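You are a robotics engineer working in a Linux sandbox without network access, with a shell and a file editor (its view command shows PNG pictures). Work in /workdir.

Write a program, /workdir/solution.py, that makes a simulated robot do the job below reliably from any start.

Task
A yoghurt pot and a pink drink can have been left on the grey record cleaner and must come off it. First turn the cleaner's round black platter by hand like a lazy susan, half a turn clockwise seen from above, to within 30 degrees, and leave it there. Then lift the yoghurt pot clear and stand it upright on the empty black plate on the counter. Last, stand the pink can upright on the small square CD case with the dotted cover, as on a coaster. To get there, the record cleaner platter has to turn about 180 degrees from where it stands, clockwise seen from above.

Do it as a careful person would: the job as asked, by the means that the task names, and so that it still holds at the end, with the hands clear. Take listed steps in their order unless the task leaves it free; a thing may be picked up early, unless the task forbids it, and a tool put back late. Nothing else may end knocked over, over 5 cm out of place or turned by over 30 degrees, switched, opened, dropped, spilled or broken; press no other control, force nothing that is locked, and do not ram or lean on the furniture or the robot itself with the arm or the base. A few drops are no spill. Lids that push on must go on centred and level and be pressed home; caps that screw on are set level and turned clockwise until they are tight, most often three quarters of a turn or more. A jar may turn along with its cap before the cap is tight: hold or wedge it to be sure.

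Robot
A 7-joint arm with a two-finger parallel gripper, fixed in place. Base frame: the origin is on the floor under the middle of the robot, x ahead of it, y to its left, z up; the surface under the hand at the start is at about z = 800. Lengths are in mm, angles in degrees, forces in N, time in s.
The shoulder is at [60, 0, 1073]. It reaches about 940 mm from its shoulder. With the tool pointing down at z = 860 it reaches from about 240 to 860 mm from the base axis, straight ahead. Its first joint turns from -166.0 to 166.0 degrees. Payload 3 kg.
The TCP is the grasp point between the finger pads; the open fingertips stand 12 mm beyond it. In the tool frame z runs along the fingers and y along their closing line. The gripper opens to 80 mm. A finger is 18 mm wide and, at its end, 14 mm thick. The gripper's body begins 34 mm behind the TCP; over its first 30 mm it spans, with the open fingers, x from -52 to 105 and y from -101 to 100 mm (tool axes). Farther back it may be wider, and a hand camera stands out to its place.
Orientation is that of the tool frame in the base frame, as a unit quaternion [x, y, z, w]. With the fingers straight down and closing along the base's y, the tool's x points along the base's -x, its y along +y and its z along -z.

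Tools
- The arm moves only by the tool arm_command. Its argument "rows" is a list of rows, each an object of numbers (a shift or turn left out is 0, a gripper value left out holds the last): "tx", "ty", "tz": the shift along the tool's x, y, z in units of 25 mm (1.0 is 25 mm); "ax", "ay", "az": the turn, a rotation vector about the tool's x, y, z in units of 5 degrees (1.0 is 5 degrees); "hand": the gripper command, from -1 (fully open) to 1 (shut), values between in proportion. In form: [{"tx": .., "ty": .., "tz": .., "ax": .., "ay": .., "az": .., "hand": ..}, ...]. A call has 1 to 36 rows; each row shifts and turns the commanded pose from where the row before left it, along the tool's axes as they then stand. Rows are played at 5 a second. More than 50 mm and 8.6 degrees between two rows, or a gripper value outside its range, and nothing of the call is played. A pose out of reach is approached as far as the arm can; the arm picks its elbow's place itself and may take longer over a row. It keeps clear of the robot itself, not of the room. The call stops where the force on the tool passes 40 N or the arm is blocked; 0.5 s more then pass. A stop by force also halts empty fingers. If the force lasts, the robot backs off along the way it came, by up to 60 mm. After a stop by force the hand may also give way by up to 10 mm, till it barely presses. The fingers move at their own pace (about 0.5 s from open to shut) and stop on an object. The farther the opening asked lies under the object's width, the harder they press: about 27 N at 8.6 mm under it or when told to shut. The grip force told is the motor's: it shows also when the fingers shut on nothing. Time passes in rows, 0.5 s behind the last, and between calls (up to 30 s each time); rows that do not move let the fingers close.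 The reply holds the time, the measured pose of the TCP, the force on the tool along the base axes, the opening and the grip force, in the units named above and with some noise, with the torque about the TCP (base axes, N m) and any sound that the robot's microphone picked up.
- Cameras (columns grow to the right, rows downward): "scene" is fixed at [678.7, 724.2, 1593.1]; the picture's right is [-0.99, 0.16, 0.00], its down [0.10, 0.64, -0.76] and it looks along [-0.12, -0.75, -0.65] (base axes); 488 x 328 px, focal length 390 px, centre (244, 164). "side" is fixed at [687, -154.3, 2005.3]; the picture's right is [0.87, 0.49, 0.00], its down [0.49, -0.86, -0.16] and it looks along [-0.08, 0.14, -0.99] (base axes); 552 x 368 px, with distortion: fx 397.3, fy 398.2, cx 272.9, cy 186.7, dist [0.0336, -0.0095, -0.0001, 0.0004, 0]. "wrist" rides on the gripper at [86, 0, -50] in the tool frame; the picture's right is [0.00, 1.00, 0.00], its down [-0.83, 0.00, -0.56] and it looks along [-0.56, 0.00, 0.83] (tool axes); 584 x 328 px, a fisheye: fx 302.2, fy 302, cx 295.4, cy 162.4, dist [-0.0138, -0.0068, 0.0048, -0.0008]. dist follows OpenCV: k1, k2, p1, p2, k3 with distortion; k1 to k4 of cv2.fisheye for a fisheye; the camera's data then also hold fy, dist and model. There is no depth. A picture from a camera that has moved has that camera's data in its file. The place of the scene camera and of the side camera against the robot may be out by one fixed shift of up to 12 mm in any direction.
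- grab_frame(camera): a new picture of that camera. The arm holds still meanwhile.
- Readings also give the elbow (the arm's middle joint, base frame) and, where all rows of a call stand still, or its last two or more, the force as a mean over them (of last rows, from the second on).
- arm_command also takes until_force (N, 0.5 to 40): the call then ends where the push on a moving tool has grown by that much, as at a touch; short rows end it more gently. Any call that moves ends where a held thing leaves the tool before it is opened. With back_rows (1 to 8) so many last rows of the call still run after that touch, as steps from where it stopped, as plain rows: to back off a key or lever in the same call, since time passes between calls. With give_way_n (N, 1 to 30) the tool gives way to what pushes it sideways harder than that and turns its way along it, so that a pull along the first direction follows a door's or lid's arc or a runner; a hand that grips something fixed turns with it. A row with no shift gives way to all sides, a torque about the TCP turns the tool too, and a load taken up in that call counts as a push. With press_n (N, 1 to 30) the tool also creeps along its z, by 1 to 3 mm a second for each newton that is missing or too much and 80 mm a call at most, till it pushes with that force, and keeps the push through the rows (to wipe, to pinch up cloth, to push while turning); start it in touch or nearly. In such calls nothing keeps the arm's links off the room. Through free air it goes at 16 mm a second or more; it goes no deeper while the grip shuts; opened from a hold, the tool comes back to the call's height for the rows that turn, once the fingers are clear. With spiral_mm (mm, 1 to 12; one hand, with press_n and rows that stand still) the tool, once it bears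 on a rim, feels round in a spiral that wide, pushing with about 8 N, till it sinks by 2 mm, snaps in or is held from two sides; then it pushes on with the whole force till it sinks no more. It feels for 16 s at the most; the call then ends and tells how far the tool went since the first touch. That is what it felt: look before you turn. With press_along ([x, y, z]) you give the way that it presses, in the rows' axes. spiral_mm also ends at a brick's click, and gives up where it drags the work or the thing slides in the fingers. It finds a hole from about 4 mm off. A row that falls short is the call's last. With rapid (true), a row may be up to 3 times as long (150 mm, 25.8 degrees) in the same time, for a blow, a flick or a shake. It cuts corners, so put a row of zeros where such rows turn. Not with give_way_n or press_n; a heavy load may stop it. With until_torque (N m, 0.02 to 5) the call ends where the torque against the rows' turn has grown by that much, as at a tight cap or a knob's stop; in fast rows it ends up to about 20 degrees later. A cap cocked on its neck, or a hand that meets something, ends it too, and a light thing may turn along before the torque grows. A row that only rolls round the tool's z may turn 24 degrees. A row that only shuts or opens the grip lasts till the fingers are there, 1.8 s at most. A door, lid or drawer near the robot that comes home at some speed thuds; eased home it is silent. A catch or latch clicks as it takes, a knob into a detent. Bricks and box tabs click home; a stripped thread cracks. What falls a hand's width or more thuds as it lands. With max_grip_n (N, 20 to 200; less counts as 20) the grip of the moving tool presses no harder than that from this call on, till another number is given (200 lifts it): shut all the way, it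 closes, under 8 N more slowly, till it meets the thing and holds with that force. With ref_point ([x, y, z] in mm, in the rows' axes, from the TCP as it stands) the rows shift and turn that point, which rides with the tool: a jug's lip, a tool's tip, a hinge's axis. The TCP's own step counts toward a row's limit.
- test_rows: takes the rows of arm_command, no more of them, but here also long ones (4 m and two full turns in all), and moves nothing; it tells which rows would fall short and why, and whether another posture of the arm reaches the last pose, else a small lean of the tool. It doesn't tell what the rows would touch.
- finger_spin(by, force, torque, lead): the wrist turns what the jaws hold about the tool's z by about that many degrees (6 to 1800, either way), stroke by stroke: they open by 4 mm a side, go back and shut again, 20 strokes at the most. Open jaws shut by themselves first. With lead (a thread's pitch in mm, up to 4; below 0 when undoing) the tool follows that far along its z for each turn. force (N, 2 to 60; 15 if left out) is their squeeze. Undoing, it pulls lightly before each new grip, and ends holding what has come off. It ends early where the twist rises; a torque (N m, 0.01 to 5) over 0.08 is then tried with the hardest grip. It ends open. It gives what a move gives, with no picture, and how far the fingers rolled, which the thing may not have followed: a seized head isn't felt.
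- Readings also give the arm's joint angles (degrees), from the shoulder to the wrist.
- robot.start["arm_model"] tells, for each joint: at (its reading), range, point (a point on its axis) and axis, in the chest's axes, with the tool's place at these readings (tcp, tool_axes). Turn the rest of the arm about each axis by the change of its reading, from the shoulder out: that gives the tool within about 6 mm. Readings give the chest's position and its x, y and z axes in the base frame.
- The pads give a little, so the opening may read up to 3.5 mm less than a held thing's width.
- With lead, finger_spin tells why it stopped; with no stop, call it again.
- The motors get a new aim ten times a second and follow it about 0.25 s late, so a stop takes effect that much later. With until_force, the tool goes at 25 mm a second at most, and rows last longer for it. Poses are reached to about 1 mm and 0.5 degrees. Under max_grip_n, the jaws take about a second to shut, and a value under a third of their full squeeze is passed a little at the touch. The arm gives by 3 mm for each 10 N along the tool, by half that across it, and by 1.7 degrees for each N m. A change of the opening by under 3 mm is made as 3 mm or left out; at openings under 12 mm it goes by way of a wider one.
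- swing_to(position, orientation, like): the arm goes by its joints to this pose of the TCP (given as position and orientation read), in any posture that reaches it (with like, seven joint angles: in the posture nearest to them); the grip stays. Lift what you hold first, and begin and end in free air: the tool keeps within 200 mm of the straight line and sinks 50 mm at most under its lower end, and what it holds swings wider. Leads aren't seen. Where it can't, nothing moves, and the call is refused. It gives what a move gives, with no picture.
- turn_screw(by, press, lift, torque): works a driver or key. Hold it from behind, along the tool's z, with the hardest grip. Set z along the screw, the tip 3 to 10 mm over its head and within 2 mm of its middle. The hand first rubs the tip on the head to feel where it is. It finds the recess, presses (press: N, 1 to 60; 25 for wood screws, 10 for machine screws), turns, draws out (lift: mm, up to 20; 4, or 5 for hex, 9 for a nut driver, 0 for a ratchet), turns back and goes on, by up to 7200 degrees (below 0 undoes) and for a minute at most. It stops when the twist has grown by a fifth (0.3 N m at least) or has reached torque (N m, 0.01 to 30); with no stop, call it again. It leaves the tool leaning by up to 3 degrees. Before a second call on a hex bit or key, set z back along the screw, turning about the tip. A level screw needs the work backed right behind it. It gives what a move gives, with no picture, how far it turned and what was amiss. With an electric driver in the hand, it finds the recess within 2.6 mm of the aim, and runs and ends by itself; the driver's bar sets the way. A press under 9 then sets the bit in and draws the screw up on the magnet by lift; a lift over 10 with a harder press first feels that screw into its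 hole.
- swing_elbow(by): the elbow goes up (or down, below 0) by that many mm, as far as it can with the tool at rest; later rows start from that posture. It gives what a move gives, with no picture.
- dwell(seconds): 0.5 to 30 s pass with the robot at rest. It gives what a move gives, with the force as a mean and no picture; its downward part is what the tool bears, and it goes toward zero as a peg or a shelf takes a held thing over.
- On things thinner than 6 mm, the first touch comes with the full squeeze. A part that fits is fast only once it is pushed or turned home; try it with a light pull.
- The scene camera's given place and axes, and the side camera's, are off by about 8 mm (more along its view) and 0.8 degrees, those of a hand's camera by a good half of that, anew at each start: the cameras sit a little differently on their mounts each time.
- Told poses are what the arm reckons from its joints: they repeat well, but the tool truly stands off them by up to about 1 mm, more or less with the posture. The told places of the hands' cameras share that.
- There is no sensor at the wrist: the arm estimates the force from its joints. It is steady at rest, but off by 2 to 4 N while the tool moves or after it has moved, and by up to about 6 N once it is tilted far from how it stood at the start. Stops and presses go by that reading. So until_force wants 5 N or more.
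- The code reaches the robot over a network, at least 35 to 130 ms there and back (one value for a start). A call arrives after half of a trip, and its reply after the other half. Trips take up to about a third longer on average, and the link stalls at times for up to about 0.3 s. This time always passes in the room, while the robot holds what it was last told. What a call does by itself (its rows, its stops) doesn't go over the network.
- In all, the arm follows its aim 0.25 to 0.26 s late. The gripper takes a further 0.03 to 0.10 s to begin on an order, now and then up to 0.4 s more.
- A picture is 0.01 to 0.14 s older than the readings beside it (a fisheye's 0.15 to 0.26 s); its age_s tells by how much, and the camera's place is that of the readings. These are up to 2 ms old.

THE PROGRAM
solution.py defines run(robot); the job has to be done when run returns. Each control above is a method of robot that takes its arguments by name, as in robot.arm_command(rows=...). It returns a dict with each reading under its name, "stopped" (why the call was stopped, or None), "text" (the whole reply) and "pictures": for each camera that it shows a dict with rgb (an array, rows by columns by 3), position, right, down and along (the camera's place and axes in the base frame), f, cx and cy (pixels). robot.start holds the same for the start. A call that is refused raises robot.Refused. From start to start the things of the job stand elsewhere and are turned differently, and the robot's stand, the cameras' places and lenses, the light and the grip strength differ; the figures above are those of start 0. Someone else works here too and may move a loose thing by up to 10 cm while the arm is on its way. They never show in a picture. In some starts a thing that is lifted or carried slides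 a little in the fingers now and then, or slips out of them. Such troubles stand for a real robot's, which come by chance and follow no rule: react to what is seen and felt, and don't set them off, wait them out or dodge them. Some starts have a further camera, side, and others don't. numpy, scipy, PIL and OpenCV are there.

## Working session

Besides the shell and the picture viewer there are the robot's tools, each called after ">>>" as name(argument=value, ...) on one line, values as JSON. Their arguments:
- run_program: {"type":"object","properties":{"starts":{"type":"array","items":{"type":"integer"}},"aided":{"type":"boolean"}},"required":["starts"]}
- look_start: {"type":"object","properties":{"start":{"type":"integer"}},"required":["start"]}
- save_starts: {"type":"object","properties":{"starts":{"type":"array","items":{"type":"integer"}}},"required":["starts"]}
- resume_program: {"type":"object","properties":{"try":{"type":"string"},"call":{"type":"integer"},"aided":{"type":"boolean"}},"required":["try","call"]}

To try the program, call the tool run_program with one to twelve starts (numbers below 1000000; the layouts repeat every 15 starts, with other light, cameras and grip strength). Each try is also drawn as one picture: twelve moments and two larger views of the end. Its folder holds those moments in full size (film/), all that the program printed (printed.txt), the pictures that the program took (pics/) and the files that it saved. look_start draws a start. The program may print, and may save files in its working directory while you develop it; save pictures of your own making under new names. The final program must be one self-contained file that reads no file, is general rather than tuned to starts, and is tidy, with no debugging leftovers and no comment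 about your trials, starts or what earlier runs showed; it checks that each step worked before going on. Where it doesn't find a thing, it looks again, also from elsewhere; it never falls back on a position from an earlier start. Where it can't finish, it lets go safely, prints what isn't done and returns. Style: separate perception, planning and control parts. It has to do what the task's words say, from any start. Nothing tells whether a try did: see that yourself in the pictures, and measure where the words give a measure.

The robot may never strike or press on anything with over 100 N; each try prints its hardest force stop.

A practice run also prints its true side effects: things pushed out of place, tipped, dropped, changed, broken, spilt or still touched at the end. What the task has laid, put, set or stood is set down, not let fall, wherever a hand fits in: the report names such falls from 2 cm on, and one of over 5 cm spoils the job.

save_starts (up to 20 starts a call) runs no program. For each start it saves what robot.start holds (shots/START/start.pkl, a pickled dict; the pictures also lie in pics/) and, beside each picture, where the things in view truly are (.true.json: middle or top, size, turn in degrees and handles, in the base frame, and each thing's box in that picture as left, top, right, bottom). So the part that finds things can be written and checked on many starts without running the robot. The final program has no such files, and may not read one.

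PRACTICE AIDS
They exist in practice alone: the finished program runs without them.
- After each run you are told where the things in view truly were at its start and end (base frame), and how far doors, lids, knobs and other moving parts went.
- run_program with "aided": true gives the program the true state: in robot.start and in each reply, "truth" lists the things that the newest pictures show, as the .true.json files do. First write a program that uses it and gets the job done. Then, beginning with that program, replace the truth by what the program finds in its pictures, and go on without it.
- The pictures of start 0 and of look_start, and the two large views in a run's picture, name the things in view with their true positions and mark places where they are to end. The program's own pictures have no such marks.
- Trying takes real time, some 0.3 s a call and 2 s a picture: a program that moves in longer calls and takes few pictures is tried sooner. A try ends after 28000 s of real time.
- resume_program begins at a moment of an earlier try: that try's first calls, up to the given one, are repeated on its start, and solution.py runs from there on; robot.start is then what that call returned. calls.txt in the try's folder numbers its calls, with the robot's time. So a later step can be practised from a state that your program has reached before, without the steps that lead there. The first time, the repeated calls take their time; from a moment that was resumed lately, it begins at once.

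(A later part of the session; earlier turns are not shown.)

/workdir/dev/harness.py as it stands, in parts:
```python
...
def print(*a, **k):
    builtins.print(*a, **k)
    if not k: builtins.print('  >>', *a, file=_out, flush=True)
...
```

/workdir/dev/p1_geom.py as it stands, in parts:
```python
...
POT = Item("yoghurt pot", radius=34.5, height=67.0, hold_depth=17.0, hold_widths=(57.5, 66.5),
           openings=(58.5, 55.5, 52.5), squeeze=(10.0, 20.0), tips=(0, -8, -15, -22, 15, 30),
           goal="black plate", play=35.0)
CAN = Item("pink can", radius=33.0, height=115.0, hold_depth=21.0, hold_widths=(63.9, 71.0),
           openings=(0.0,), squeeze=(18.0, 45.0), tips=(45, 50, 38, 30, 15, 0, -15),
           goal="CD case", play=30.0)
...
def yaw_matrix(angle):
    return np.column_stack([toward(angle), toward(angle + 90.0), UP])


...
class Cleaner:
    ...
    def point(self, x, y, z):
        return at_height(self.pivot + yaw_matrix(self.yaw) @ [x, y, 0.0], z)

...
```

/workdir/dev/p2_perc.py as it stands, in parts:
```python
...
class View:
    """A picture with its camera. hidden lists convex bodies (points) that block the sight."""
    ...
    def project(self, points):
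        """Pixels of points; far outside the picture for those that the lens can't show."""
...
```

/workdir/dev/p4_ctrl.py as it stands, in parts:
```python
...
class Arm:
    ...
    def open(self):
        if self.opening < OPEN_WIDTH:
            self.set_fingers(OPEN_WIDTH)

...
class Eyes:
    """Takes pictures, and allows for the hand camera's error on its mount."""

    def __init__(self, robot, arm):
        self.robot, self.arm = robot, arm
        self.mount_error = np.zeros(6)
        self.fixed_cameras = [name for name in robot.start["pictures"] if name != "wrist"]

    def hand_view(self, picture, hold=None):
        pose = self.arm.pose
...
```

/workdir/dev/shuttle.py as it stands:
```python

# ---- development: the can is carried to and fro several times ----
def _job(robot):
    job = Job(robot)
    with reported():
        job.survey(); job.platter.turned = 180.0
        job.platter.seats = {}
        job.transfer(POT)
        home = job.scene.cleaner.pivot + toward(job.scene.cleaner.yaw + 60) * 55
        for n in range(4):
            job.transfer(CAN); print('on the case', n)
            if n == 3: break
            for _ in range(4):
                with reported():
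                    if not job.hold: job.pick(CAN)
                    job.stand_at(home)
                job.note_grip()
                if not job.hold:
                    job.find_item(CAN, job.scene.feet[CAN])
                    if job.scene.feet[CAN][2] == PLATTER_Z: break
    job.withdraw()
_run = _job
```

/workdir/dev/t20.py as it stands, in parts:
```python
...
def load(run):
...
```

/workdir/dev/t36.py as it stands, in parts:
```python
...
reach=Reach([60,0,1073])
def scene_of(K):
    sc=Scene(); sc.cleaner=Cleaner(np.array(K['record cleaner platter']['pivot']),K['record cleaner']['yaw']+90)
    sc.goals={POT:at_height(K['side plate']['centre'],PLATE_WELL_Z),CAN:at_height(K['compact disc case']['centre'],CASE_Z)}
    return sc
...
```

View /workdir/runs/033_start401/film.png

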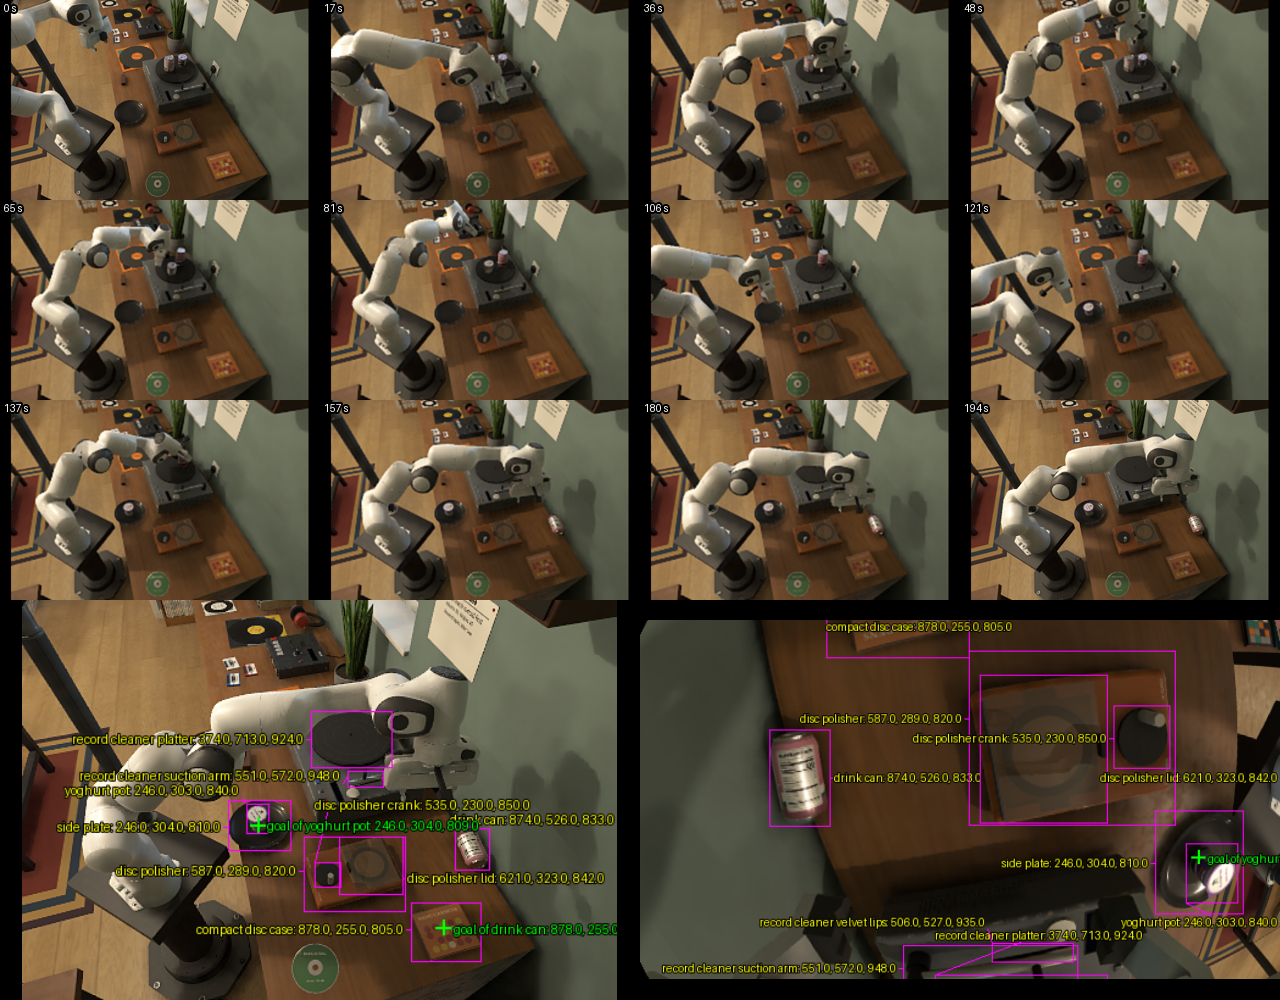

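```bash
cd /workdir && rm -f dev/shuttle.py && grep -H -B4 "TRUE drink can.*tilt [6-9][0-9]" runs/*/trace.txt | grep -E "TRUE drink|left the tool" | cut -c1-200; cat dev/drop.py; cat dev/p1_geom.py
```

```text
runs/014_start27/trace.txt-  >> Setback: the arm was stopped (stopped in row 28: the held thing left the tool; the commanded pose is now the measured one).
runs/014_start27/trace.txt:      TRUE drink can [405.0, 760.0, 989.0] -> [781.0, -44.0, 33.0] tilt 90
runs/021_start401/trace.txt-  >> Setback: the arm was stopped (stopped in row 19: the held thing left the tool; the commanded pose is now the measured one).
runs/021_start401/trace.txt:      TRUE drink can [405.0, 760.0, 1014.0] -> [801.0, 333.0, 837.0] tilt 84
runs/026_start401/trace.txt:      TRUE drink can [346.0, 664.0, 1014.0] -> [809.0, -299.0, 33.0] tilt 90
runs/026_start401/trace.txt:      TRUE drink can [809.0, -299.0, 33.0] -> [753.0, -371.0, 33.0] tilt 90
runs/026_start403/trace.txt:      TRUE drink can [399.0, 563.0, 1014.0] -> [939.0, 200.0, 843.0] tilt 90
runs/026_start404/trace.txt-  >> Setback: the arm was stopped (stopped in row 30: the held thing left the tool; the commanded pose is now the measured one).
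runs/026_start404/trace.txt:      TRUE drink can [298.0, 811.0, 1014.0] -> [604.0, 102.0, 834.0] tilt 89
runs/026_start406/trace.txt:      TRUE drink can [675.0, 326.0, 1015.0] -> [742.0, -38.0, 833.0] tilt 90
runs/028_start408/trace.txt:      TRUE drink can [286.0, 800.0, 989.0] -> [635.0, 103.0, 834.0] tilt 90
runs/028_start409/trace.txt:      TRUE drink can [265.0, 634.0, 989.0] -> [772.0, 191.0, 833.0] tilt 90
runs/032_start208/trace.txt-  >> Setback: the arm was stopped (stopped in row 16: the held thing left the tool; the commanded pose is now the measured one).
runs/032_start208/trace.txt:      TRUE drink can [576.0, 554.0, 967.0] -> [805.0, 232.0, 833.0] tilt 90
runs/033_start208/trace.txt-  >> Setback: the arm was stopped (stopped in row 18: the held thing left the tool; the commanded pose is now the measured one).
runs/033_start208/trace.txt:      TRUE drink can [418.0, 650.0, 989.0] -> [826.0, 359.0, 833.0] tilt 90
runs/033_start401/trace.txt:      TRUE drink can [405.0, 759.0, 989.0] -> [874.0, 526.0, 833.0] tilt 90

# ---- development: the can is tipped over on the counter, to practise taking up a fallen can ----
_rng3, _plain_put, _drops = np.random.default_rng(), Job.put, []
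def _put(self):
    if self.hold.item is CAN and not _drops:
        _drops.append(1); arm, sc = self.arm, self.scene
        for _ in range(3000):
            f = sc.goals[CAN] + np.r_[_rng3.normal(size=2) * 120, 0]; f[2] = COUNTER_Z
            local = (f - sc.cleaner.pivot) @ yaw_matrix(sc.cleaner.yaw)
            pose = self.reach.tipped(f + UP * 100, _rng3.uniform(-190, 100), -5.0)
            if (-300 < local[0] < 100 and -690 < local[1] and self.reach.distance(f) < 760 and self.reach.spare(pose) > 20
                    and min(o.distance(f + UP * 20) for o in sc.cleaner.obstacles()) > 85): break
        _p('  ## tip at', np.round(f), 'heading', round(pose.heading))
        self.go(pose.shifted(UP * 150)); arm.move(pose.shifted(UP * 20)); arm.feel(pose.shifted(-UP * 25)); arm.open()
        arm.move(arm.pose.shifted(UP * 80))
        raise Setback('practice drop')
    return _plain_put(self)
Job.put = _put
def _quick(self): self.platter.turned = 180.0
def _transfer(self, item, plain=Job.transfer):
    if item is CAN: return plain(self, item)
    self.placed[POT] = True
Job.turn_platter, Job.transfer = _quick, _transfer
_is_placed = Job.is_placed
Job.is_placed = lambda self, item: True if item is POT else _is_placed(self, item)
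# ----------------------------------------------------------------------------------------------
# What is known of the things
# ----------------------------------------------------------------------------------------------

COUNTER_Z = 800.0
DECK_Z = COUNTER_Z + 110.0              # top of the cleaner's housing
PLATTER_Z = COUNTER_Z + 132.0
POLISHER_Z = COUNTER_Z + 45.0
PLATTER_RADIUS = 140.0
# The housing, from the platter's middle: x toward the wall, y to the left as seen from the front.
DECK_MIDDLE, DECK_HALF = (-18.0, -50.0), (185.0, 220.0)
PLATE_RADIUS, PLATE_RIM_Z, PLATE_WELL_Z = 99.0, COUNTER_Z + 20.0, COUNTER_Z + 6.0
CASE_HALF, CASE_Z = (71.0, 62.5), COUNTER_Z + 10.0


@dataclass(frozen=True)
class Item:
    """An upright round thing that is to be moved."""
    name: str
    radius: float
    height: float
    hold_depth: float       # how far under its top the pads take it
    hold_widths: tuple      # the least and the most that the opening reads there
    openings: tuple         # what the fingers are asked for, one after the other
    squeeze: tuple          # the force at which that stops, and the most that it may be given
    tips: tuple             # leans of the hand that it can be held with, the best first
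    goal: str
    play: float             # how far off its goal's middle it still stands wholly on it


POT = Item("yoghurt pot", radius=34.5, height=67.0, hold_depth=17.0, hold_widths=(57.5, 66.5),
           openings=(58.5, 55.5, 52.5), squeeze=(10.0, 20.0), tips=(0, -8, -15, -22, 15, 30),
           goal="black plate", play=35.0)
CAN = Item("pink can", radius=33.0, height=115.0, hold_depth=21.0, hold_widths=(63.9, 71.0),
           openings=(0.0,), squeeze=(18.0, 45.0), tips=(45, 50, 38, 30, 15, 0, -15),
           goal="CD case", play=30.0)


# ----------------------------------------------------------------------------------------------
# Geometry
# ----------------------------------------------------------------------------------------------

UP = np.array([0.0, 0.0, 1.0])


def toward(angle):
    """Level unit vector(s) at a compass angle."""
    angle = np.radians(angle)
    return np.stack([np.cos(angle), np.sin(angle), np.zeros_like(angle)], axis=-1)


def bearing(vector):
    return float(np.degrees(np.arctan2(vector[1], vector[0])))


def span(vector):
    """Length of a vector as seen from above."""
    return float(np.hypot(vector[0], vector[1]))


def wrap(angle, middle=0.0):
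    """The same angle, within half a turn of middle."""
    return (angle - middle + 180.0) % 360.0 - 180.0 + middle


def at_height(point, z):
    return np.array([point[0], point[1], z], float)


def yaw_matrix(angle):
    return np.column_stack([toward(angle), toward(angle + 90.0), UP])


def laid(yaw, swing=0.0):
    """The turn that lays a thing down, its top toward yaw and its x up but for a swing."""
    rolled = Rotation.from_euler("x", swing, degrees=True).as_matrix()
    return yaw_matrix(yaw) @ rolled @ np.column_stack([UP, [0, -1, 0], [1, 0, 0]])


@dataclass(frozen=True)
class Pose:
    """A pose of the TCP: the hand hangs with its camera toward heading and is then leant."""
    position: np.ndarray
    heading: float
    lean: np.ndarray        # level vector along which the fingers swing out; its length in degrees

    @classmethod
    def from_reading(cls, position, orientation):
        return cls.from_axes(position, Rotation.from_quat(orientation).as_matrix())

    @classmethod
    def from_axes(cls, position, axes):
        fingers = axes[:, 2]
        lean = toward(bearing(fingers)) * np.degrees(np.arctan2(span(fingers), -fingers[2]))
        return cls(np.array(position, float), bearing(cls.leaning(lean).T @ axes[:, 0]), lean)

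    @staticmethod
    def leaning(lean):
        return Rotation.from_rotvec([lean[1], -lean[0], 0.0], degrees=True).as_matrix()

    @property
    def axes(self):
        hanging = np.column_stack([toward(self.heading), toward(self.heading - 90.0), -UP])
        return self.leaning(self.lean) @ hanging

    def shifted(self, by):
        return replace(self, position=self.position + by)

    def with_height(self, z):
        return replace(self, position=at_height(self.position, z))

    def to_base(self, points):
        return self.position + np.asarray(points) @ self.axes.T


@dataclass(frozen=True)
class Prism:
    """An obstacle that stands up to its top's height: a rectangle grown by a radius."""
    top: np.ndarray
    radius: float = 0.0
    half: tuple = (0.0, 0.0)
    yaw: float = 0.0

    def aside(self, points):
        """How far points are from it as seen from above."""
        over = np.abs(((points - self.top) @ yaw_matrix(self.yaw))[..., :2]) - self.half
        outside = np.hypot(*np.moveaxis(np.maximum(over, 0), -1, 0))
        return outside + np.minimum(over.max(axis=-1), 0) - self.radius

    def distance(self, points):
        aside, above = self.aside(points), points[..., 2] - self.top[2]
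        outside = np.hypot(np.maximum(aside, 0), np.maximum(above, 0))
        return outside + np.minimum(np.maximum(aside, above), 0)

    def covers(self, point):
        return self.aside(point) < 0


def box_points(x, y, z, spacing=15.0):
    """Points all over the faces of a box, given its ranges."""
    ticks = [np.linspace(a, b, int(np.ceil(abs(b - a) / spacing)) + 1) for a, b in (x, y, z)]
    grid = np.stack(np.meshgrid(*ticks), axis=-1).reshape(-1, 3)
    return grid[((grid == grid.min(axis=0)) | (grid == grid.max(axis=0))).any(axis=1)]


FINGERTIP = 12.0            # how far the fingertips stand beyond the TCP
PAD = 3.0                   # and the middle of the pads
OPEN_WIDTH = 80.0
CAMERA_AT, CAMERA_ALONG = np.array([86.0, 0.0, -50.0]), np.array([-0.56, 0.0, 0.83])
HAND_BODY = np.vstack([
    box_points((-23, 23), (-103, 103), (-70, -34)),
    box_points((-32, 32), (-103, 103), (-105, -70), spacing=22),
    box_points((-52, -24), (-22, 22), (-100, -42)),                 # box on the back of the hand
    box_points((70, 112), (-16, 16), (-85, -40)),                   # camera
    box_points((30, 75), (-8, 8), (-105, -70), spacing=22),         # its bracket
    box_points((-46, 46), (-46, 46), (-175, -105), spacing=24),     # wrist
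])


def finger_points(width):
    """Points on the two fingers at this opening, in the tool frame: one array for each."""
    finger = np.vstack([box_points((-9, 9), (0, 14), (-8, FINGERTIP)),
                        box_points((-11, 11), (3, 27), (-34, -20))]) + [0, width / 2, 0]
    return finger, finger * [1, -1, 1]


OPEN_HAND = np.vstack([HAND_BODY, *finger_points(OPEN_WIDTH)])


@dataclass(frozen=True)
class Cleaner:
    """Where the record cleaner stands."""
    pivot: np.ndarray       # middle of the platter's top
    yaw: float              # from its front toward the wall

    def point(self, x, y, z):
        return at_height(self.pivot + yaw_matrix(self.yaw) @ [x, y, 0.0], z)

    def housing(self):
        return Prism(self.point(*DECK_MIDDLE, DECK_Z), half=DECK_HALF, yaw=self.yaw)

    def platter(self):
        return Prism(self.pivot, PLATTER_RADIUS)

    def polisher(self):
        """The disc polisher that stands beside the cleaner."""
        return Prism(self.point(-148, -450, POLISHER_Z), half=(130, 85), yaw=self.yaw)

    def obstacles(self):
        """The cleaner, what stands beside it and the wall behind it."""
        return [
            self.housing(), self.platter(), self.polisher(),
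            Prism(self.point(-226, -450, COUNTER_Z + 90), 38),                      # its crank
            Prism(self.point(-168, -180, DECK_Z + 7), 10, (0, 60), self.yaw),       # buttons
            Prism(self.point(12, -225, DECK_Z + 52), 14, (102, 0), self.yaw),       # suction arm
            Prism(self.point(-38, -225, DECK_Z + 78), 9),                           # its handle
            Prism(self.point(140, 380, COUNTER_Z + 500), 95),                       # plant
            Prism(self.point(725, 0, 3000), half=(500, 2000), yaw=self.yaw),        # wall
        ]


def item_points(item, foot):
    """Points round the foot, the middle and the top of an upright item."""
    ring = foot + toward(np.arange(0.0, 360.0, 15.0)) * item.radius
    return np.vstack([ring + UP * item.height * share for share in (0.0, 0.5, 1.0)])


def standing(item, foot):
    """An item that stands at foot, as an obstacle."""
    return Prism(foot + UP * item.height, item.radius)


def lying(item, under, yaw):
    """An item that lies with its middle over this point, as an obstacle."""
    return Prism(under + UP * 2 * item.radius, half=(item.height / 2, item.radius), yaw=yaw)


def clearance(points, obstacles):
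    """Least distance from the points (last but one axis) to any of the obstacles."""
    return np.min([obstacle.distance(points).min(axis=-1) for obstacle in obstacles], axis=0)


class Reach:
    """The arm as seen from its shoulder: what it reaches, and natural paths between poses."""
    STRETCH, FOLD = 719.0, 213.0        # shoulder to wrist, with the elbow straight and fully bent
    WRIST_BACK, WRIST_ASIDE = 207.0, 88.0
    ROLL_MIDDLE, ROLL_PLAY = -45.0, 150.0

    def __init__(self, shoulder):
        self.shoulder = np.array(shoulder, float)

    def bearing(self, point):
        return bearing(point - self.shoulder)

    def distance(self, point):
        return span(point - self.shoulder)

    def pose(self, direction, distance, z, roll=0.0, lean_out=0.0, lean_left=0.0):
        """A pose by polar coordinates; at roll 0 the camera is on the robot's side of the hand."""
        position = at_height(self.shoulder + toward(direction) * distance, z)
        lean = toward(direction) * lean_out + toward(direction + 90.0) * lean_left
        return Pose(position, direction + 180.0 - roll, lean)

    def polar(self, pose):
        direction = self.bearing(pose.position)
        roll = wrap(direction + 180.0 - pose.heading, self.ROLL_MIDDLE)
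        return np.array([direction, self.distance(pose.position), pose.position[2], roll,
                         pose.lean @ toward(direction), pose.lean @ toward(direction + 90.0)])

    def between(self, start, end, shares):
        """Poses at these shares of the way from start to end, all kept within reach."""
        first, last = self.polar(start), self.polar(end)
        return [self.drawn_in(self.pose(*(first + (last - first) * share))) for share in shares]

    def stretch(self, pose):
        """The distance from the shoulder to the wrist at this pose."""
        fingers = pose.axes[:, 2]
        out = pose.position - self.WRIST_BACK * fingers - self.shoulder
        along = out @ fingers
        return np.hypot(along, np.linalg.norm(out - along * fingers) - self.WRIST_ASIDE)

    def spare(self, pose):
        """How far the arm is from its limits at this pose; below 0 where it can't get there."""
        if abs(self.polar(pose)[3] - self.ROLL_MIDDLE) > self.ROLL_PLAY:
            return -np.inf
        stretch = self.stretch(pose)
        return min(self.STRETCH - stretch, stretch - self.FOLD)

    def drawn_in(self, pose, spare=5.0):
        """The pose, moved toward the shoulder or away from it as far as the arm needs."""
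        outward = toward(self.bearing(pose.position))
        for _ in range(6):
            here = self.stretch(pose)
            wanted = np.clip(here, self.FOLD + spare, self.STRETCH - spare)
            if abs(wanted - here) < 0.2:
                break
            pose = pose.shifted(outward * (wanted - here))
        return pose

    def tipped(self, point, roll, tip):
        """A hand at point with a level closing line; a tip above 0 lifts its camera's side."""
        heading = self.bearing(point) + 180.0 - roll
        return Pose(np.array(point, float), heading, toward(heading) * tip)
```

```bash
cd /workdir && sed -n 395,612p dev/p2_perc.py
```

```text
    deck = DECK.score(plane, grid_about(at_height(pivot, 0), 0, 1, range(360)), 0.0)
    return Sighting(pivot, min(rim / 0.45, deck.max() / 0.6), float(deck.argmax()))


def mark_contrast(view, rim, outward):
    """How much each place on the platter's side stands out as a pale spot, degree by degree."""
    # Three bands round the platter: the edge of its top, its side, and the deck at its foot.
    bands = [[rim - outward * inward for inward in (4, 8, 12)],
             [rim - UP * depth for depth in (8, 11, 14)],
             [rim + outward * aside - UP * 22 for aside in (5, 9, 13)]]
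    layers = view.layers_at(np.vstack(bands), 0.6).reshape(3, 3, 360, 4).mean(axis=1)
    light, seen = layers[..., 0], layers[1, :, 3] > 0.99

    def beside(values, offsets):
        return np.mean([np.roll(values, offset, axis=-1) for offset in offsets], axis=0)

    flanks = np.maximum(beside(light, (4, 5, 6)), beside(light, (-4, -5, -6)))
    top, side, deck = beside(light, (-1, 0, 1)) - flanks
    glare = np.maximum(np.maximum(top, deck), 0) + np.maximum(flanks[1] - flanks[0] - 0.2, 0)
    return (side - glare) * (beside(seen, range(-6, 7)) == 1)


def sight_mark(view, pivot):
    """The pale mark on the platter's black side; the yaw is its bearing from the middle."""
    outward = toward(np.arange(360.0))
    rim = pivot + outward * PLATTER_RADIUS
    contrast = np.max([mark_contrast(view, rim + UP * rise, outward) for rise in (-4, 0, 4)], 0)
    to_camera = view.origin - rim
    facing = (to_camera * outward).sum(axis=1) / np.linalg.norm(to_camera, axis=1)
    contrast *= facing / view.pixel_size(rim) > 0.2
    best = int(np.argmax(contrast))
    return Sighting(rim[best], contrast[best] / 0.4, float(best))


SIGHT_ITEM = {POT: (sight_pot,), CAN: (sight_can, sight_lying_can)}     # upright, then fallen
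SIGHT_GOAL = {POT: sight_plate, CAN: sight_case}


def best_sighting(sight, views, *where):
    """Of the believable sightings in these views the one amid the others, or None."""
    found = [s for s in (sight(view, *where) for view in views) if s.belief >= 1]
    return min(found, default=None,
               key=lambda one: sum(span(one.position - s.position) for s in found) - one.belief)


def match_views(views):
    """Features that two views share: the views' indices and the sight lines in camera axes."""
    level, cell, found = COUNTER_Z + 30.0, 1.3, []
    detector = cv2.SIFT_create(1500, contrastThreshold=0.015, enable_precise_upscale=True)
    for view in views:
        plane = Plane(view, view.aim(level), 520.0, cell)
        grey = np.clip(255 * (np.exp(plane.layers[..., 0]) / 267) ** 0.7, 0, 255).astype(np.uint8)
        mask = cv2.erode((plane.layers[..., 3] > 0.99).astype(np.uint8), np.ones((9, 9)))
        keys, descriptors = detector.detectAndCompute(grey, mask)
        points = [at_height(plane.corner + np.array(key.pt) * cell, level) for key in keys]
        rays = (np.reshape(points, (-1, 3)) - view.origin) @ view.axes
        found.append((rays / np.linalg.norm(rays, axis=1, keepdims=True), descriptors))
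    matches = []
    for i, j in itertools.combinations(range(len(views)), 2):
        (rays_i, marks_i), (rays_j, marks_j) = found[i], found[j]
        apart = np.linalg.norm(views[i].origin - views[j].origin)
        if apart > 40 and min(len(rays_i), len(rays_j)) > 2:
            matches += [(i, j, *rays_i[best.queryIdx], *rays_j[best.trainIdx])
                        for best, second in cv2.BFMatcher().knnMatch(marks_i, marks_j, k=2)
                        if best.distance < 0.75 * second.distance]
    return np.reshape(matches, (-1, 8))


def mount_error(views):
    """The hand camera's error on its mount: the one that makes matching sight lines meet.

    Returns it with the number of matches that agree.
    """
    matches = match_views(views)
    first, second = matches[:, :2].T.astype(int)
    told_origins = np.array([view.told_origin for view in views])
    told_axes = np.array([view.told_axes for view in views])

    def meetings(error):
        origins = told_origins + told_axes @ error[:3]
        axes = told_axes @ Rotation.from_rotvec(error[3:], degrees=True).as_matrix()
        a = np.einsum("nij,nj->ni", axes[first], matches[:, 2:5])
        b = np.einsum("nij,nj->ni", axes[second], matches[:, 5:8])
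        across, base = np.cross(a, b), origins[second] - origins[first]
        sine = np.linalg.norm(across, axis=1) + 1e-9
        far_a = (np.cross(base, b) * across).sum(axis=1) / sine ** 2
        far_b = (np.cross(base, a) * across).sum(axis=1) / sine ** 2
        miss = (base * across).sum(axis=1) / sine / np.hypot(far_a, far_b) * views[0].focal[0]
        return miss, origins[first, 2] + a[:, 2] * far_a, sine

    error = np.zeros(6)
    miss, height, sine = meetings(error)
    sound = (abs(miss) < 15) & (abs(height - DECK_Z) < 170) & (sine > 0.08)
    likely = np.array([20.0, 20.0, 20.0, 2.0, 2.0, 2.0])
    for tolerance in (4.0, 1.0, 0.4):
        error = least_squares(lambda e: np.r_[meetings(e)[0][sound], e / likely], error,
                              loss="cauchy", f_scale=tolerance).x
    return error, int((abs(meetings(error)[0][sound]) < 1.0).sum())


class Platter:
    """Keeps count of the platter's clockwise turn. Riders are given as offsets from its middle."""

    def __init__(self, mark, riders):
        self.turned = 0.0
        self.first_mark = mark      # the bearing of its mark before any turn; None if not seen
        self.seats = riders         # where the riders would stand with the turn undone

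    def is_upset(self, offsets):
        """Whether one of these items is not where the counted turn has carried it."""
        return any(span(yaw_matrix(self.turned) @ offset - self.seats[item]) > 12
                   for item, offset in offsets.items() if item in self.seats)

    def slips(self, riders, turned):
        """How far each rider is off its seat at this turn: in or out, and in degrees clockwise."""
        pairs = [(seat, riders[item]) for item, seat in self.seats.items() if item in riders]
        return [(abs(span(seat) - span(offset)), wrap(bearing(seat) - bearing(offset) - turned))
                for seat, offset in pairs if min(span(seat), span(offset)) > 20]

    def turn_by_riders(self, riders):
        """The turn as told by the rider that has best kept its distance from the middle."""
        _, slip = min(self.slips(riders, self.turned), default=(0.0, 0.0))
        return self.turned + slip

    def correct(self, mark, riders):
        """Correct the count by the mark's bearing or, where that is None, by the riders."""
        if mark is None:
            self.turned = self.turn_by_riders(riders)
        else:
            # The mark doesn't tell which way round it has come; a pushed rider drags it along.
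            turned = self.first_mark - mark
            push = max((slip for _, slip in self.slips(riders, turned)), key=abs, default=0.0)
            self.turned = wrap(turned, self.turned + 100.0 * np.sign(push) * (abs(push) > 6))
        self.seats = {item: yaw_matrix(self.turned) @ offset for item, offset in riders.items()}


class Scene:
    """Where the things were last seen."""
    LEVELS = (PLATTER_Z, DECK_Z, POLISHER_Z, COUNTER_Z + 5.0)       # where an item may be

    def __init__(self):
        self.cleaner = None
        self.feet = {}          # where each item stands
        self.fallen = {}        # of an item that lies there instead, the bearing of its top
        self.goals = {}         # where each item is to stand

    def body(self, item):
        if item in self.fallen:
            return lying(item, self.feet[item], self.fallen[item])
        return standing(item, self.feet[item])

    def obstacles(self, but=()):
        fixed = [Prism(UP * COUNTER_Z, 2000.0)] + (self.cleaner.obstacles() if self.cleaner else [])
        return fixed + [self.body(item) for item in self.feet if item not in but]

    def level_at(self, point):
        """The height at which an item would stand at this point."""
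        tops = [self.cleaner.platter(), self.cleaner.housing(), self.cleaner.polisher()]
        tops += [Prism(goal, 70.0) for goal in self.goals.values()]
        return max((top.top[2] for top in tops if top.covers(point)), default=COUNTER_Z)

    def offset(self, item):
        """Where an item stands from the platter's middle."""
        return self.feet[item] - self.cleaner.pivot

    def riders(self):
        """The items on the platter, with their offsets."""
        return {item: self.offset(item) for item, foot in self.feet.items()
                if self.cleaner.platter().covers(foot)}

    def miss(self, item):
        """How far an item stands from the middle of its goal."""
        return span(self.feet[item] - self.goals[item])

    def note_cleaner(self, views, near, within, unless_within=0.0):
        """Update the cleaner's place from these views; tells whether they show it."""
        found = best_sighting(sight_cleaner, views, near, within)
        if found and span(found.position - near) >= unless_within:
            self.cleaner = Cleaner(found.position, found.yaw)
        return bool(found)

    def note_goal(self, item, views, near, within):
        """Update the place of an item's goal from these views; tells whether they show it."""
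        found = best_sighting(SIGHT_GOAL[item], views, near, within)
        if found:
            self.goals[item] = found.position
        return bool(found)

    def sightings(self, item, sight, view, near, within, other_levels=LEVELS):
        """Sightings of an item on near's level and on others, the likeliest first."""
        levels = dict.fromkeys((near[2], *other_levels))
        for level, window in [(near[2], 15.0)] + [(level, within) for level in levels]:
            if level + item.height > view.origin[2] - 20.0:
                continue
            found = best_sighting(sight, [view], at_height(near, level), window)
            if found and abs((base := self.level_at(found.position)) - level) <= 10:
                yield replace(found, position=at_height(found.position, base))

    def note_item(self, item, view, near, within):
        """Update an item's place from a view; tells whether that shows it on near's level."""
        sight = SIGHT_ITEM[item][item in self.fallen]
        found = next(self.sightings(item, sight, view, near, within, other_levels=()), None)
        if found:
            self.note_sighting(item, found)
        return bool(found)

    def note_sighting(self, item, found):
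        self.take(item)
        self.feet[item] = found.position
        if found.yaw is not None:
            self.fallen[item] = found.yaw

    def take(self, item):
        """Forget where an item is; returns that place."""
        self.fallen.pop(item, None)
        return self.feet.pop(item, None)
```

```bash
cd /workdir && for r in 033_start208 032_start208 033_start401; do echo $r; grep "sight_lying" runs/$r/trace.txt | awk '$2>=1' | tail -n 3; done; ls runs/033_start208 runs/033_start208/pics | tail -n 20; grep -n "def sight_lying_can" -A48 dev/p2_perc.py; cat dev/t40.py
```

```text
033_start208
    sight_lying_can 1.45 [827.0, 358.0, 800.0] -5 err [0.9, -0.5]
    sight_lying_can 1.45 [827.0, 358.0, 800.0] -6 err [0.9, -0.8]
    sight_lying_can 1.43 [827.0, 358.0, 800.0] 355 err [0.7, -0.7]
032_start208
    sight_lying_can 1.30 [805.0, 230.0, 800.0] 277 err [0.1, -2.4]
    sight_lying_can 1.31 [805.0, 230.0, 800.0] 277 err [0.2, -2.2]
    sight_lying_can 1.31 [805.0, 230.0, 800.0] 277 err [0.0, -2.4]
033_start401
    sight_lying_can 1.31 [875.0, 524.0, 800.0] 304 err [1.2, -2.4]
    sight_lying_can 1.28 [875.0, 524.0, 800.0] 304 err [1.2, -1.8]
    sight_lying_can 1.29 [875.0, 524.0, 800.0] 304 err [1.1, -2.1]
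080_wrist.json
080_wrist.png
082_wrist.json
082_wrist.png
084_wrist.json
084_wrist.png
087_wrist.json
087_wrist.png
089_wrist.json
089_wrist.png
091_wrist.json
091_wrist.png
094_wrist.json
094_wrist.png
096_wrist.json
096_wrist.png
098_wrist.json
098_wrist.png
101_wrist.json
101_wrist.png
359:def sight_lying_can(view, near, within):
360-    """The point under the can's middle, if it lies on near's level; the yaw is toward its top."""
361-    sightings = []
362-    for ridge, yaw, _ in fits(view, CanSide(), near + UP * 63.0, within, 4.0, 10.0):
363-        middle = at_height(ridge, near[2] + CAN.radius)
364-        for step in (8.0, 3.0):
365-            outline = silhouette(view, middle, CAN_PROFILE - [0, CAN.height / 2],
366-                                 lambda light, red, blue: np.linalg.norm(
367-                                     [light / 0.8, red / 0.25, blue / 0.25], axis=0),
368-                                 laid(yaw), widest_gap=4.0)
369-            middle, turn, edge = refine(view, outline, at_height(middle, 0), middle[2], step, step)
370-            yaw += turn
371-        label, yaw = max((label_match(view, middle, end), end) for end in (yaw, yaw + 180.0))
372-        sightings.append(Sighting(at_height(middle, near[2]), min(label / 0.55, edge / 0.6), yaw))
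373-    return max(sightings, key=lambda sighting: sighting.belief)
374-
375-
376-def sight_plate(view, near, within):
377-    """The middle of the plate's well."""
378-    rim, _, score = fit(view, PLATE_RIM, at_height(near, PLATE_RIM_Z), within, 8.0)
379-    return Sighting(at_height(rim, PLATE_WELL_Z), score / 0.6)
380-
381-
382-def sight_case(view, near, within):
383-    """The middle of the CD case's cover."""
384-    middle, yaw, score = fit(view, COVER, at_height(near, CASE_Z), within, 6.0, 10.0)
385-    return Sighting(middle, score / 0.72, yaw)
386-
387-
388-def sight_cleaner(view, near, within):
389-    """The middle of the platter's top, with the yaw of the housing."""
390-    pivot, _, _ = fit(view, PLATTER_RIM, at_height(near, PLATTER_Z), within, 8.0)
391-    outline = silhouette(view, pivot, ((PLATTER_RADIUS, 0), (PLATTER_RADIUS, 18)),
392-                         PLATTER_RIM.evidence)
393-    pivot, _, rim = fit(view, outline, pivot, 20.0, 4.0)
394-    plane = Plane(view, at_height(pivot, DECK_Z + 3), DECK.size + 5, 3.0)
395-    deck = DECK.score(plane, grid_about(at_height(pivot, 0), 0, 1, range(360)), 0.0)
396-    return Sighting(pivot, min(rim / 0.45, deck.max() / 0.6), float(deck.argmax()))
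397-
398-
399-def mark_contrast(view, rim, outward):
400-    """How much each place on the platter's side stands out as a pale spot, degree by degree."""
401-    # Three bands round the platter: the edge of its top, its side, and the deck at its foot.
402-    bands = [[rim - outward * inward for inward in (4, 8, 12)],
403-             [rim - UP * depth for depth in (8, 11, 14)],
404-             [rim + outward * aside - UP * 22 for aside in (5, 9, 13)]]
405-    layers = view.layers_at(np.vstack(bands), 0.6).reshape(3, 3, 360, 4).mean(axis=1)
406-    light, seen = layers[..., 0], layers[1, :, 3] > 0.99
407-
# height of the can's foot over what is beneath it along the carry, per layout
exec(open('dev/t36.py').read().split("if __name__")[0])
import time
def ground(sc,f):
    tops=[o for o in sc.obstacles() if o.aside(f)<26]
    top=max(tops,key=lambda o:o.top[2])
    return top.top[2], top.aside(f)>-10 or top.radius in (9,14,38)
def risk(sc,hold,way):
    tot=w=0
    for a,b in zip(way,way[1:]):
        for p in reach.between(a,b,[.1,.3,.5,.7,.9]):
            f=hold.foot(p); g,edge=ground(sc,f); d=np.linalg.norm(a.position-b.position)
            tot+=d*(0.9 if edge else 0.6 if f[2]-g<35 else np.clip((f[2]-g-25)/170,.05,.85)); w+=d
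    return tot/w,w/5
for n,K in sorted(LAY.items()):
    sc=scene_of(K); P=sc.cleaner.pivot
    sc.feet[CAN]=at_height(2*P-np.array(K['drink can']['centre']),PLATTER_Z); sc.feet[POT]=sc.goals[POT]
    h,r=plan_grasp(reach,sc,CAN); start=grasp_pose(reach,sc,h,r).shifted(UP*25); sc.take(CAN)
    m,p=plan_set_down(reach,h,sc.goals[CAN],sc.obstacles(),r)
    t=time.time(); way=plan_carry(reach,start,p.shifted(UP*25-toward(p.heading)*100),sc.obstacles(),h); t=time.time()-t
    gap=clearance(np.vstack([q.to_base(np.vstack([OPEN_HAND,h.points])) for q in way[1:]]),sc.obstacles())
    z=max(q.position[2] for q in way); e=p.shifted(UP*130-toward(p.heading)*100)
    old=[start]+reach.between(start.with_height(z),e.with_height(z),np.linspace(0,1,20))+[e,p.shifted(UP*55),p]
    new=[start]+way+[p.shifted(UP*35),p]
    print(n,'tip',h.tip,'t%.2f gap %.0f'%(t,gap),'risk old %.2f/%.0f new %.2f/%.0f'%(*risk(sc,h,old),*risk(sc,h,new)),[int(h.foot(q)[2]-800) for q in way[::2]])
```

View /workdir/runs/033_start208/film.png

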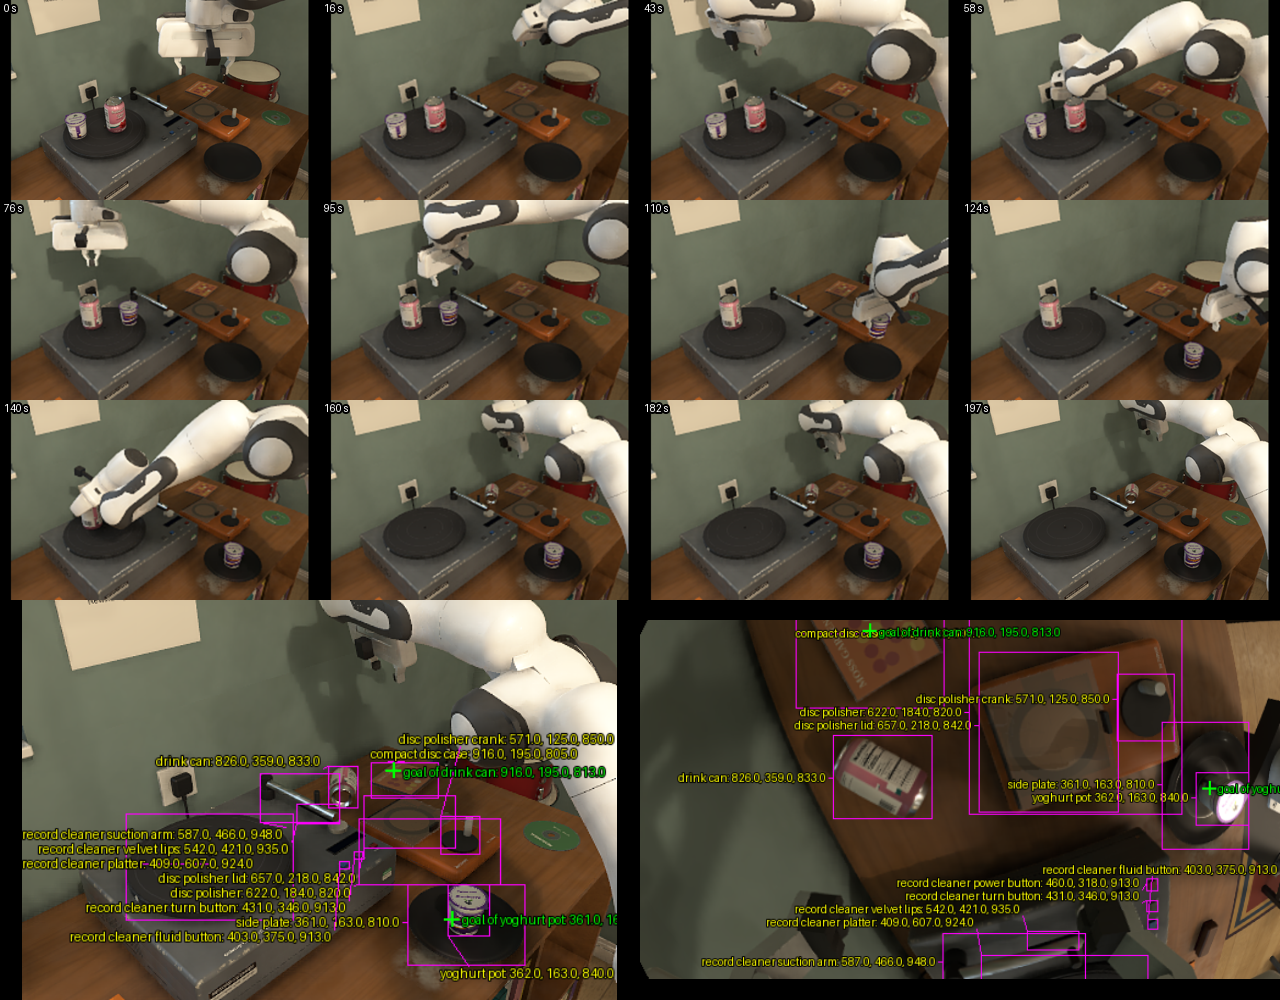

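```bash
cd /workdir && sed -n 1,30p dev/t36.py; ls shots | tr '\n' ' '; grep -n "class Plane" -A28 dev/p2_perc.py; grep -n "class View" -A22 dev/p2_perc.py
```

```text
import sys,pickle,json,glob,time
exec(''.join(open(f'dev/{n}.py').read() for n in ('p0_head','p1_geom','p2_perc','p3_plan')))
# layouts from logged runs: (cleaner, plate, case, can, pot)
def layouts():
    out={}
    for run in sorted(glob.glob('runs/0[12]*_start*/log.pkl')):
        n=int(run.split('start')[1].split('/')[0])%15
        if n in out: continue
        L=pickle.load(open(run,'rb')); K=L[-1].get('known',{}); K0={}
        for e in L:
            for t in e.get('truth') or []: K0.setdefault(t['name'],t)
        if all(k in K0 for k in ('record cleaner','side plate','compact disc case','drink can','yoghurt pot','record cleaner platter')): out[n]=K0
    return out
try: LAY=pickle.load(open('dev/layouts.pkl','rb'))
except Exception: LAY=layouts(); pickle.dump(LAY,open('dev/layouts.pkl','wb'))
reach=Reach([60,0,1073])
def scene_of(K):
    sc=Scene(); sc.cleaner=Cleaner(np.array(K['record cleaner platter']['pivot']),K['record cleaner']['yaw']+90)
    sc.goals={POT:at_height(K['side plate']['centre'],PLATE_WELL_Z),CAN:at_height(K['compact disc case']['centre'],CASE_Z)}
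    return sc
if __name__=='__main__':
  rng=np.random.default_rng(0); tot=[]
  for n,K in sorted(LAY.items()):
    sc=scene_of(K); P=sc.cleaner.pivot; line=''
    for item,name in ((POT,'yoghurt pot'),(CAN,'drink can')):
        sc.feet[item]=at_height(2*P-np.array(K[name]['centre']),PLATTER_Z)
    for item in (POT,CAN):
        h,r=plan_grasp(reach,sc,item); m,p=plan_set_down(reach,h,sc.goals[item],sc.obstacles(but=[item]),r)
        line+=f' {item.name[-3:]} tip{h.tip} roll{r:.0f} merit{m:.0f} short{span(h.foot(p)-sc.goals[item]):.0f}'
        sc.feet[item]=sc.goals[item]
0 1 10 11 12 13 14 15 16 17 18 19 2 3 4 5 6 7 8 9 80:class Plane:
81-    """A view rectified onto a square of a level plane."""
82-
83-    def __init__(self, view, middle, half, cell):
84-        ticks = np.arange(-half, half + cell, cell)
85-        self.cell, self.corner = cell, middle[:2] - half
86-        self.nadir, self.camera_height = view.origin[:2], view.origin[2] - middle[2]
87-        grid = np.stack(np.meshgrid(ticks, ticks, [0.0]), axis=-1)[:, :, 0] + middle
88-        self.layers = view.layers_at(grid, max(0.5, 0.4 * cell / view.pixel_size(middle)))
89-
90-    def sample(self, places, probes):
91-        """Pixel values at the probes of a model put at each place (x, y, yaw), and if in sight."""
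92-        spot = ((places[:, :2] - self.corner) / self.cell).astype(np.float32)
93-        turn = np.exp(1j * np.radians(places[:, 2:])).astype(np.complex64)
94-        offsets = turn * ((probes[:, 0] + 1j * probes[:, 1]) / self.cell).astype(np.complex64)
95-        values = cv2.remap(self.layers, spot[:, :1] + offsets.real, spot[:, 1:] + offsets.imag,
96-                           cv2.INTER_LINEAR)
97-        return values[..., :3], values[..., 3] > 0.99
98-
99-
100-@dataclass(frozen=True)
101-class Outline:
102-    """A model that is an edge; evidence rates the steps in pixel values across it, outward."""
103-    points: np.ndarray
104-    normals: np.ndarray
105-    evidence: object
106-    least_seen: float = 0.4
107-    widest_gap: float = 12.0
108-
9:class View:
10-    """A picture with its camera. hidden lists convex bodies (points) that block the sight."""
11-
12-    def __init__(self, picture, hidden=()):
13-        self.rgb = np.asarray(picture["rgb"], np.float32)
14-        self.told_origin = np.array(picture["position"], float)
15-        self.told_axes = np.column_stack([picture[key] for key in ("right", "down", "along")])
16-        self.focal = np.array([picture["f"], picture.get("fy", picture["f"])])
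17-        self.centre = np.array([picture["cx"], picture["cy"]]) - 0.5
18-        self.fisheye = picture.get("model") == "fisheye"
19-        self.dist = np.array(picture.get("dist", np.zeros(5)), float)
20-        self.hidden = list(hidden)
21-        self.remount(np.zeros(6))
22-
23-    def remount(self, error):
24-        """Allow for the camera's error on its mount: a shift and a turn, in its own axes."""
25-        self.origin = self.told_origin + self.told_axes @ error[:3]
26-        self.axes = self.told_axes @ Rotation.from_rotvec(error[3:], degrees=True).as_matrix()
27-        self.clear = np.zeros(self.rgb.shape[:2], np.float32)
28-        self.clear[3:-3, 3:-3] = 1.0
29-        for body in self.hidden:
30-            self.blank_out(body)
31-        return self
```

```bash
cd /workdir && cat > dev/t41.py <<'E'
# counter seen from above in the cleaner's frame, for some starts
exec(open('dev/t36.py').read().split("if __name__")[0])
tiles=[]
for n in range(20):
    st=pickle.load(open(f'shots/{n}/start.pkl','rb'))
    cam='side' if 'side' in st['pictures'] else None
    if not cam or n%15 not in LAY: continue
    sc=scene_of(LAY[n%15]); c=sc.cleaner; v=View(st['pictures'][cam])
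    xs=np.arange(350,-550,-3.0); ys=np.arange(200,-1000,-3.0)
    P=np.array([[c.point(x,y,800) for y in ys] for x in xs])
    uv=v.project(P.reshape(-1,3)); uv=uv[0] if isinstance(uv,tuple) else uv
    uv=uv.reshape(len(xs),len(ys),2).astype(np.float32)
    im=cv2.remap((255*(v.rgb/255)**.6).astype(np.uint8),uv[...,0],uv[...,1],cv2.INTER_LINEAR)
    for x in range(-500,301,100): cv2.line(im,(0,int((350-x)/3)),(6,int((350-x)/3)),(255,255,0)); cv2.putText(im,str(x),(8,int((350-x)/3)+4),0,.3,(255,255,0))
    for y in range(-900,201,100): cv2.line(im,(int((200-y)/3),0),(int((200-y)/3),6),(255,255,0)); cv2.putText(im,str(y//100),(int((200-y)/3)-6,16),0,.3,(255,255,0))
    cv2.putText(im,str(n),(370,290),0,.5,(0,255,255)); tiles.append(im)
    print(n,np.round((sc.goals[CAN]-c.pivot)@yaw_matrix(c.yaw))[:2],np.round((sc.goals[POT]-c.pivot)@yaw_matrix(c.yaw))[:2],np.round((reach.shoulder-c.pivot)@yaw_matrix(c.yaw))[:2])
tiles=tiles[:9]
while len(tiles)%3: tiles.append(tiles[0]*0)
cv2.imwrite('dev/counter.png',np.vstack([np.hstack(tiles[i:i+3]) for i in range(0,len(tiles),3)])[...,::-1])
E
python3 dev/t41.py
```

```text
0 [-154. -681.] [-350. -124.] [-708. -290.]
1 [  94. -591.] [-347. -235.] [-658. -290.]
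2 [  16. -663.] [-350. -177.] [-725. -283.]
3 [-173. -694.] [-320. -234.] [-775. -332.]
5 [  -8. -668.] [-373. -209.] [-708. -240.]
6 [ 120. -648.] [-364. -206.] [-675. -282.]
7 [ 131. -641.] [-386. -141.] [-725. -332.]
8 [ -36. -646.] [-360. -129.] [-725. -332.]
9 [ -32. -708.] [-366. -111.] [-725. -332.]
10 [  59. -619.] [-354. -182.] [-725. -283.]
11 [  33. -681.] [-379. -199.] [-725. -283.]
12 [ -85. -651.] [-362. -206.] [-725. -332.]
13 [  67. -650.] [-348. -280.] [-676. -182.]
14 [ -40. -700.] [-379. -165.] [-725. -332.]
15 [-154. -681.] [-350. -124.] [-708. -290.]
16 [  94. -591.] [-347. -235.] [-658. -290.]
17 [  16. -663.] [-350. -177.] [-725. -283.]
18 [-173. -694.] [-320. -234.] [-775. -332.]
```

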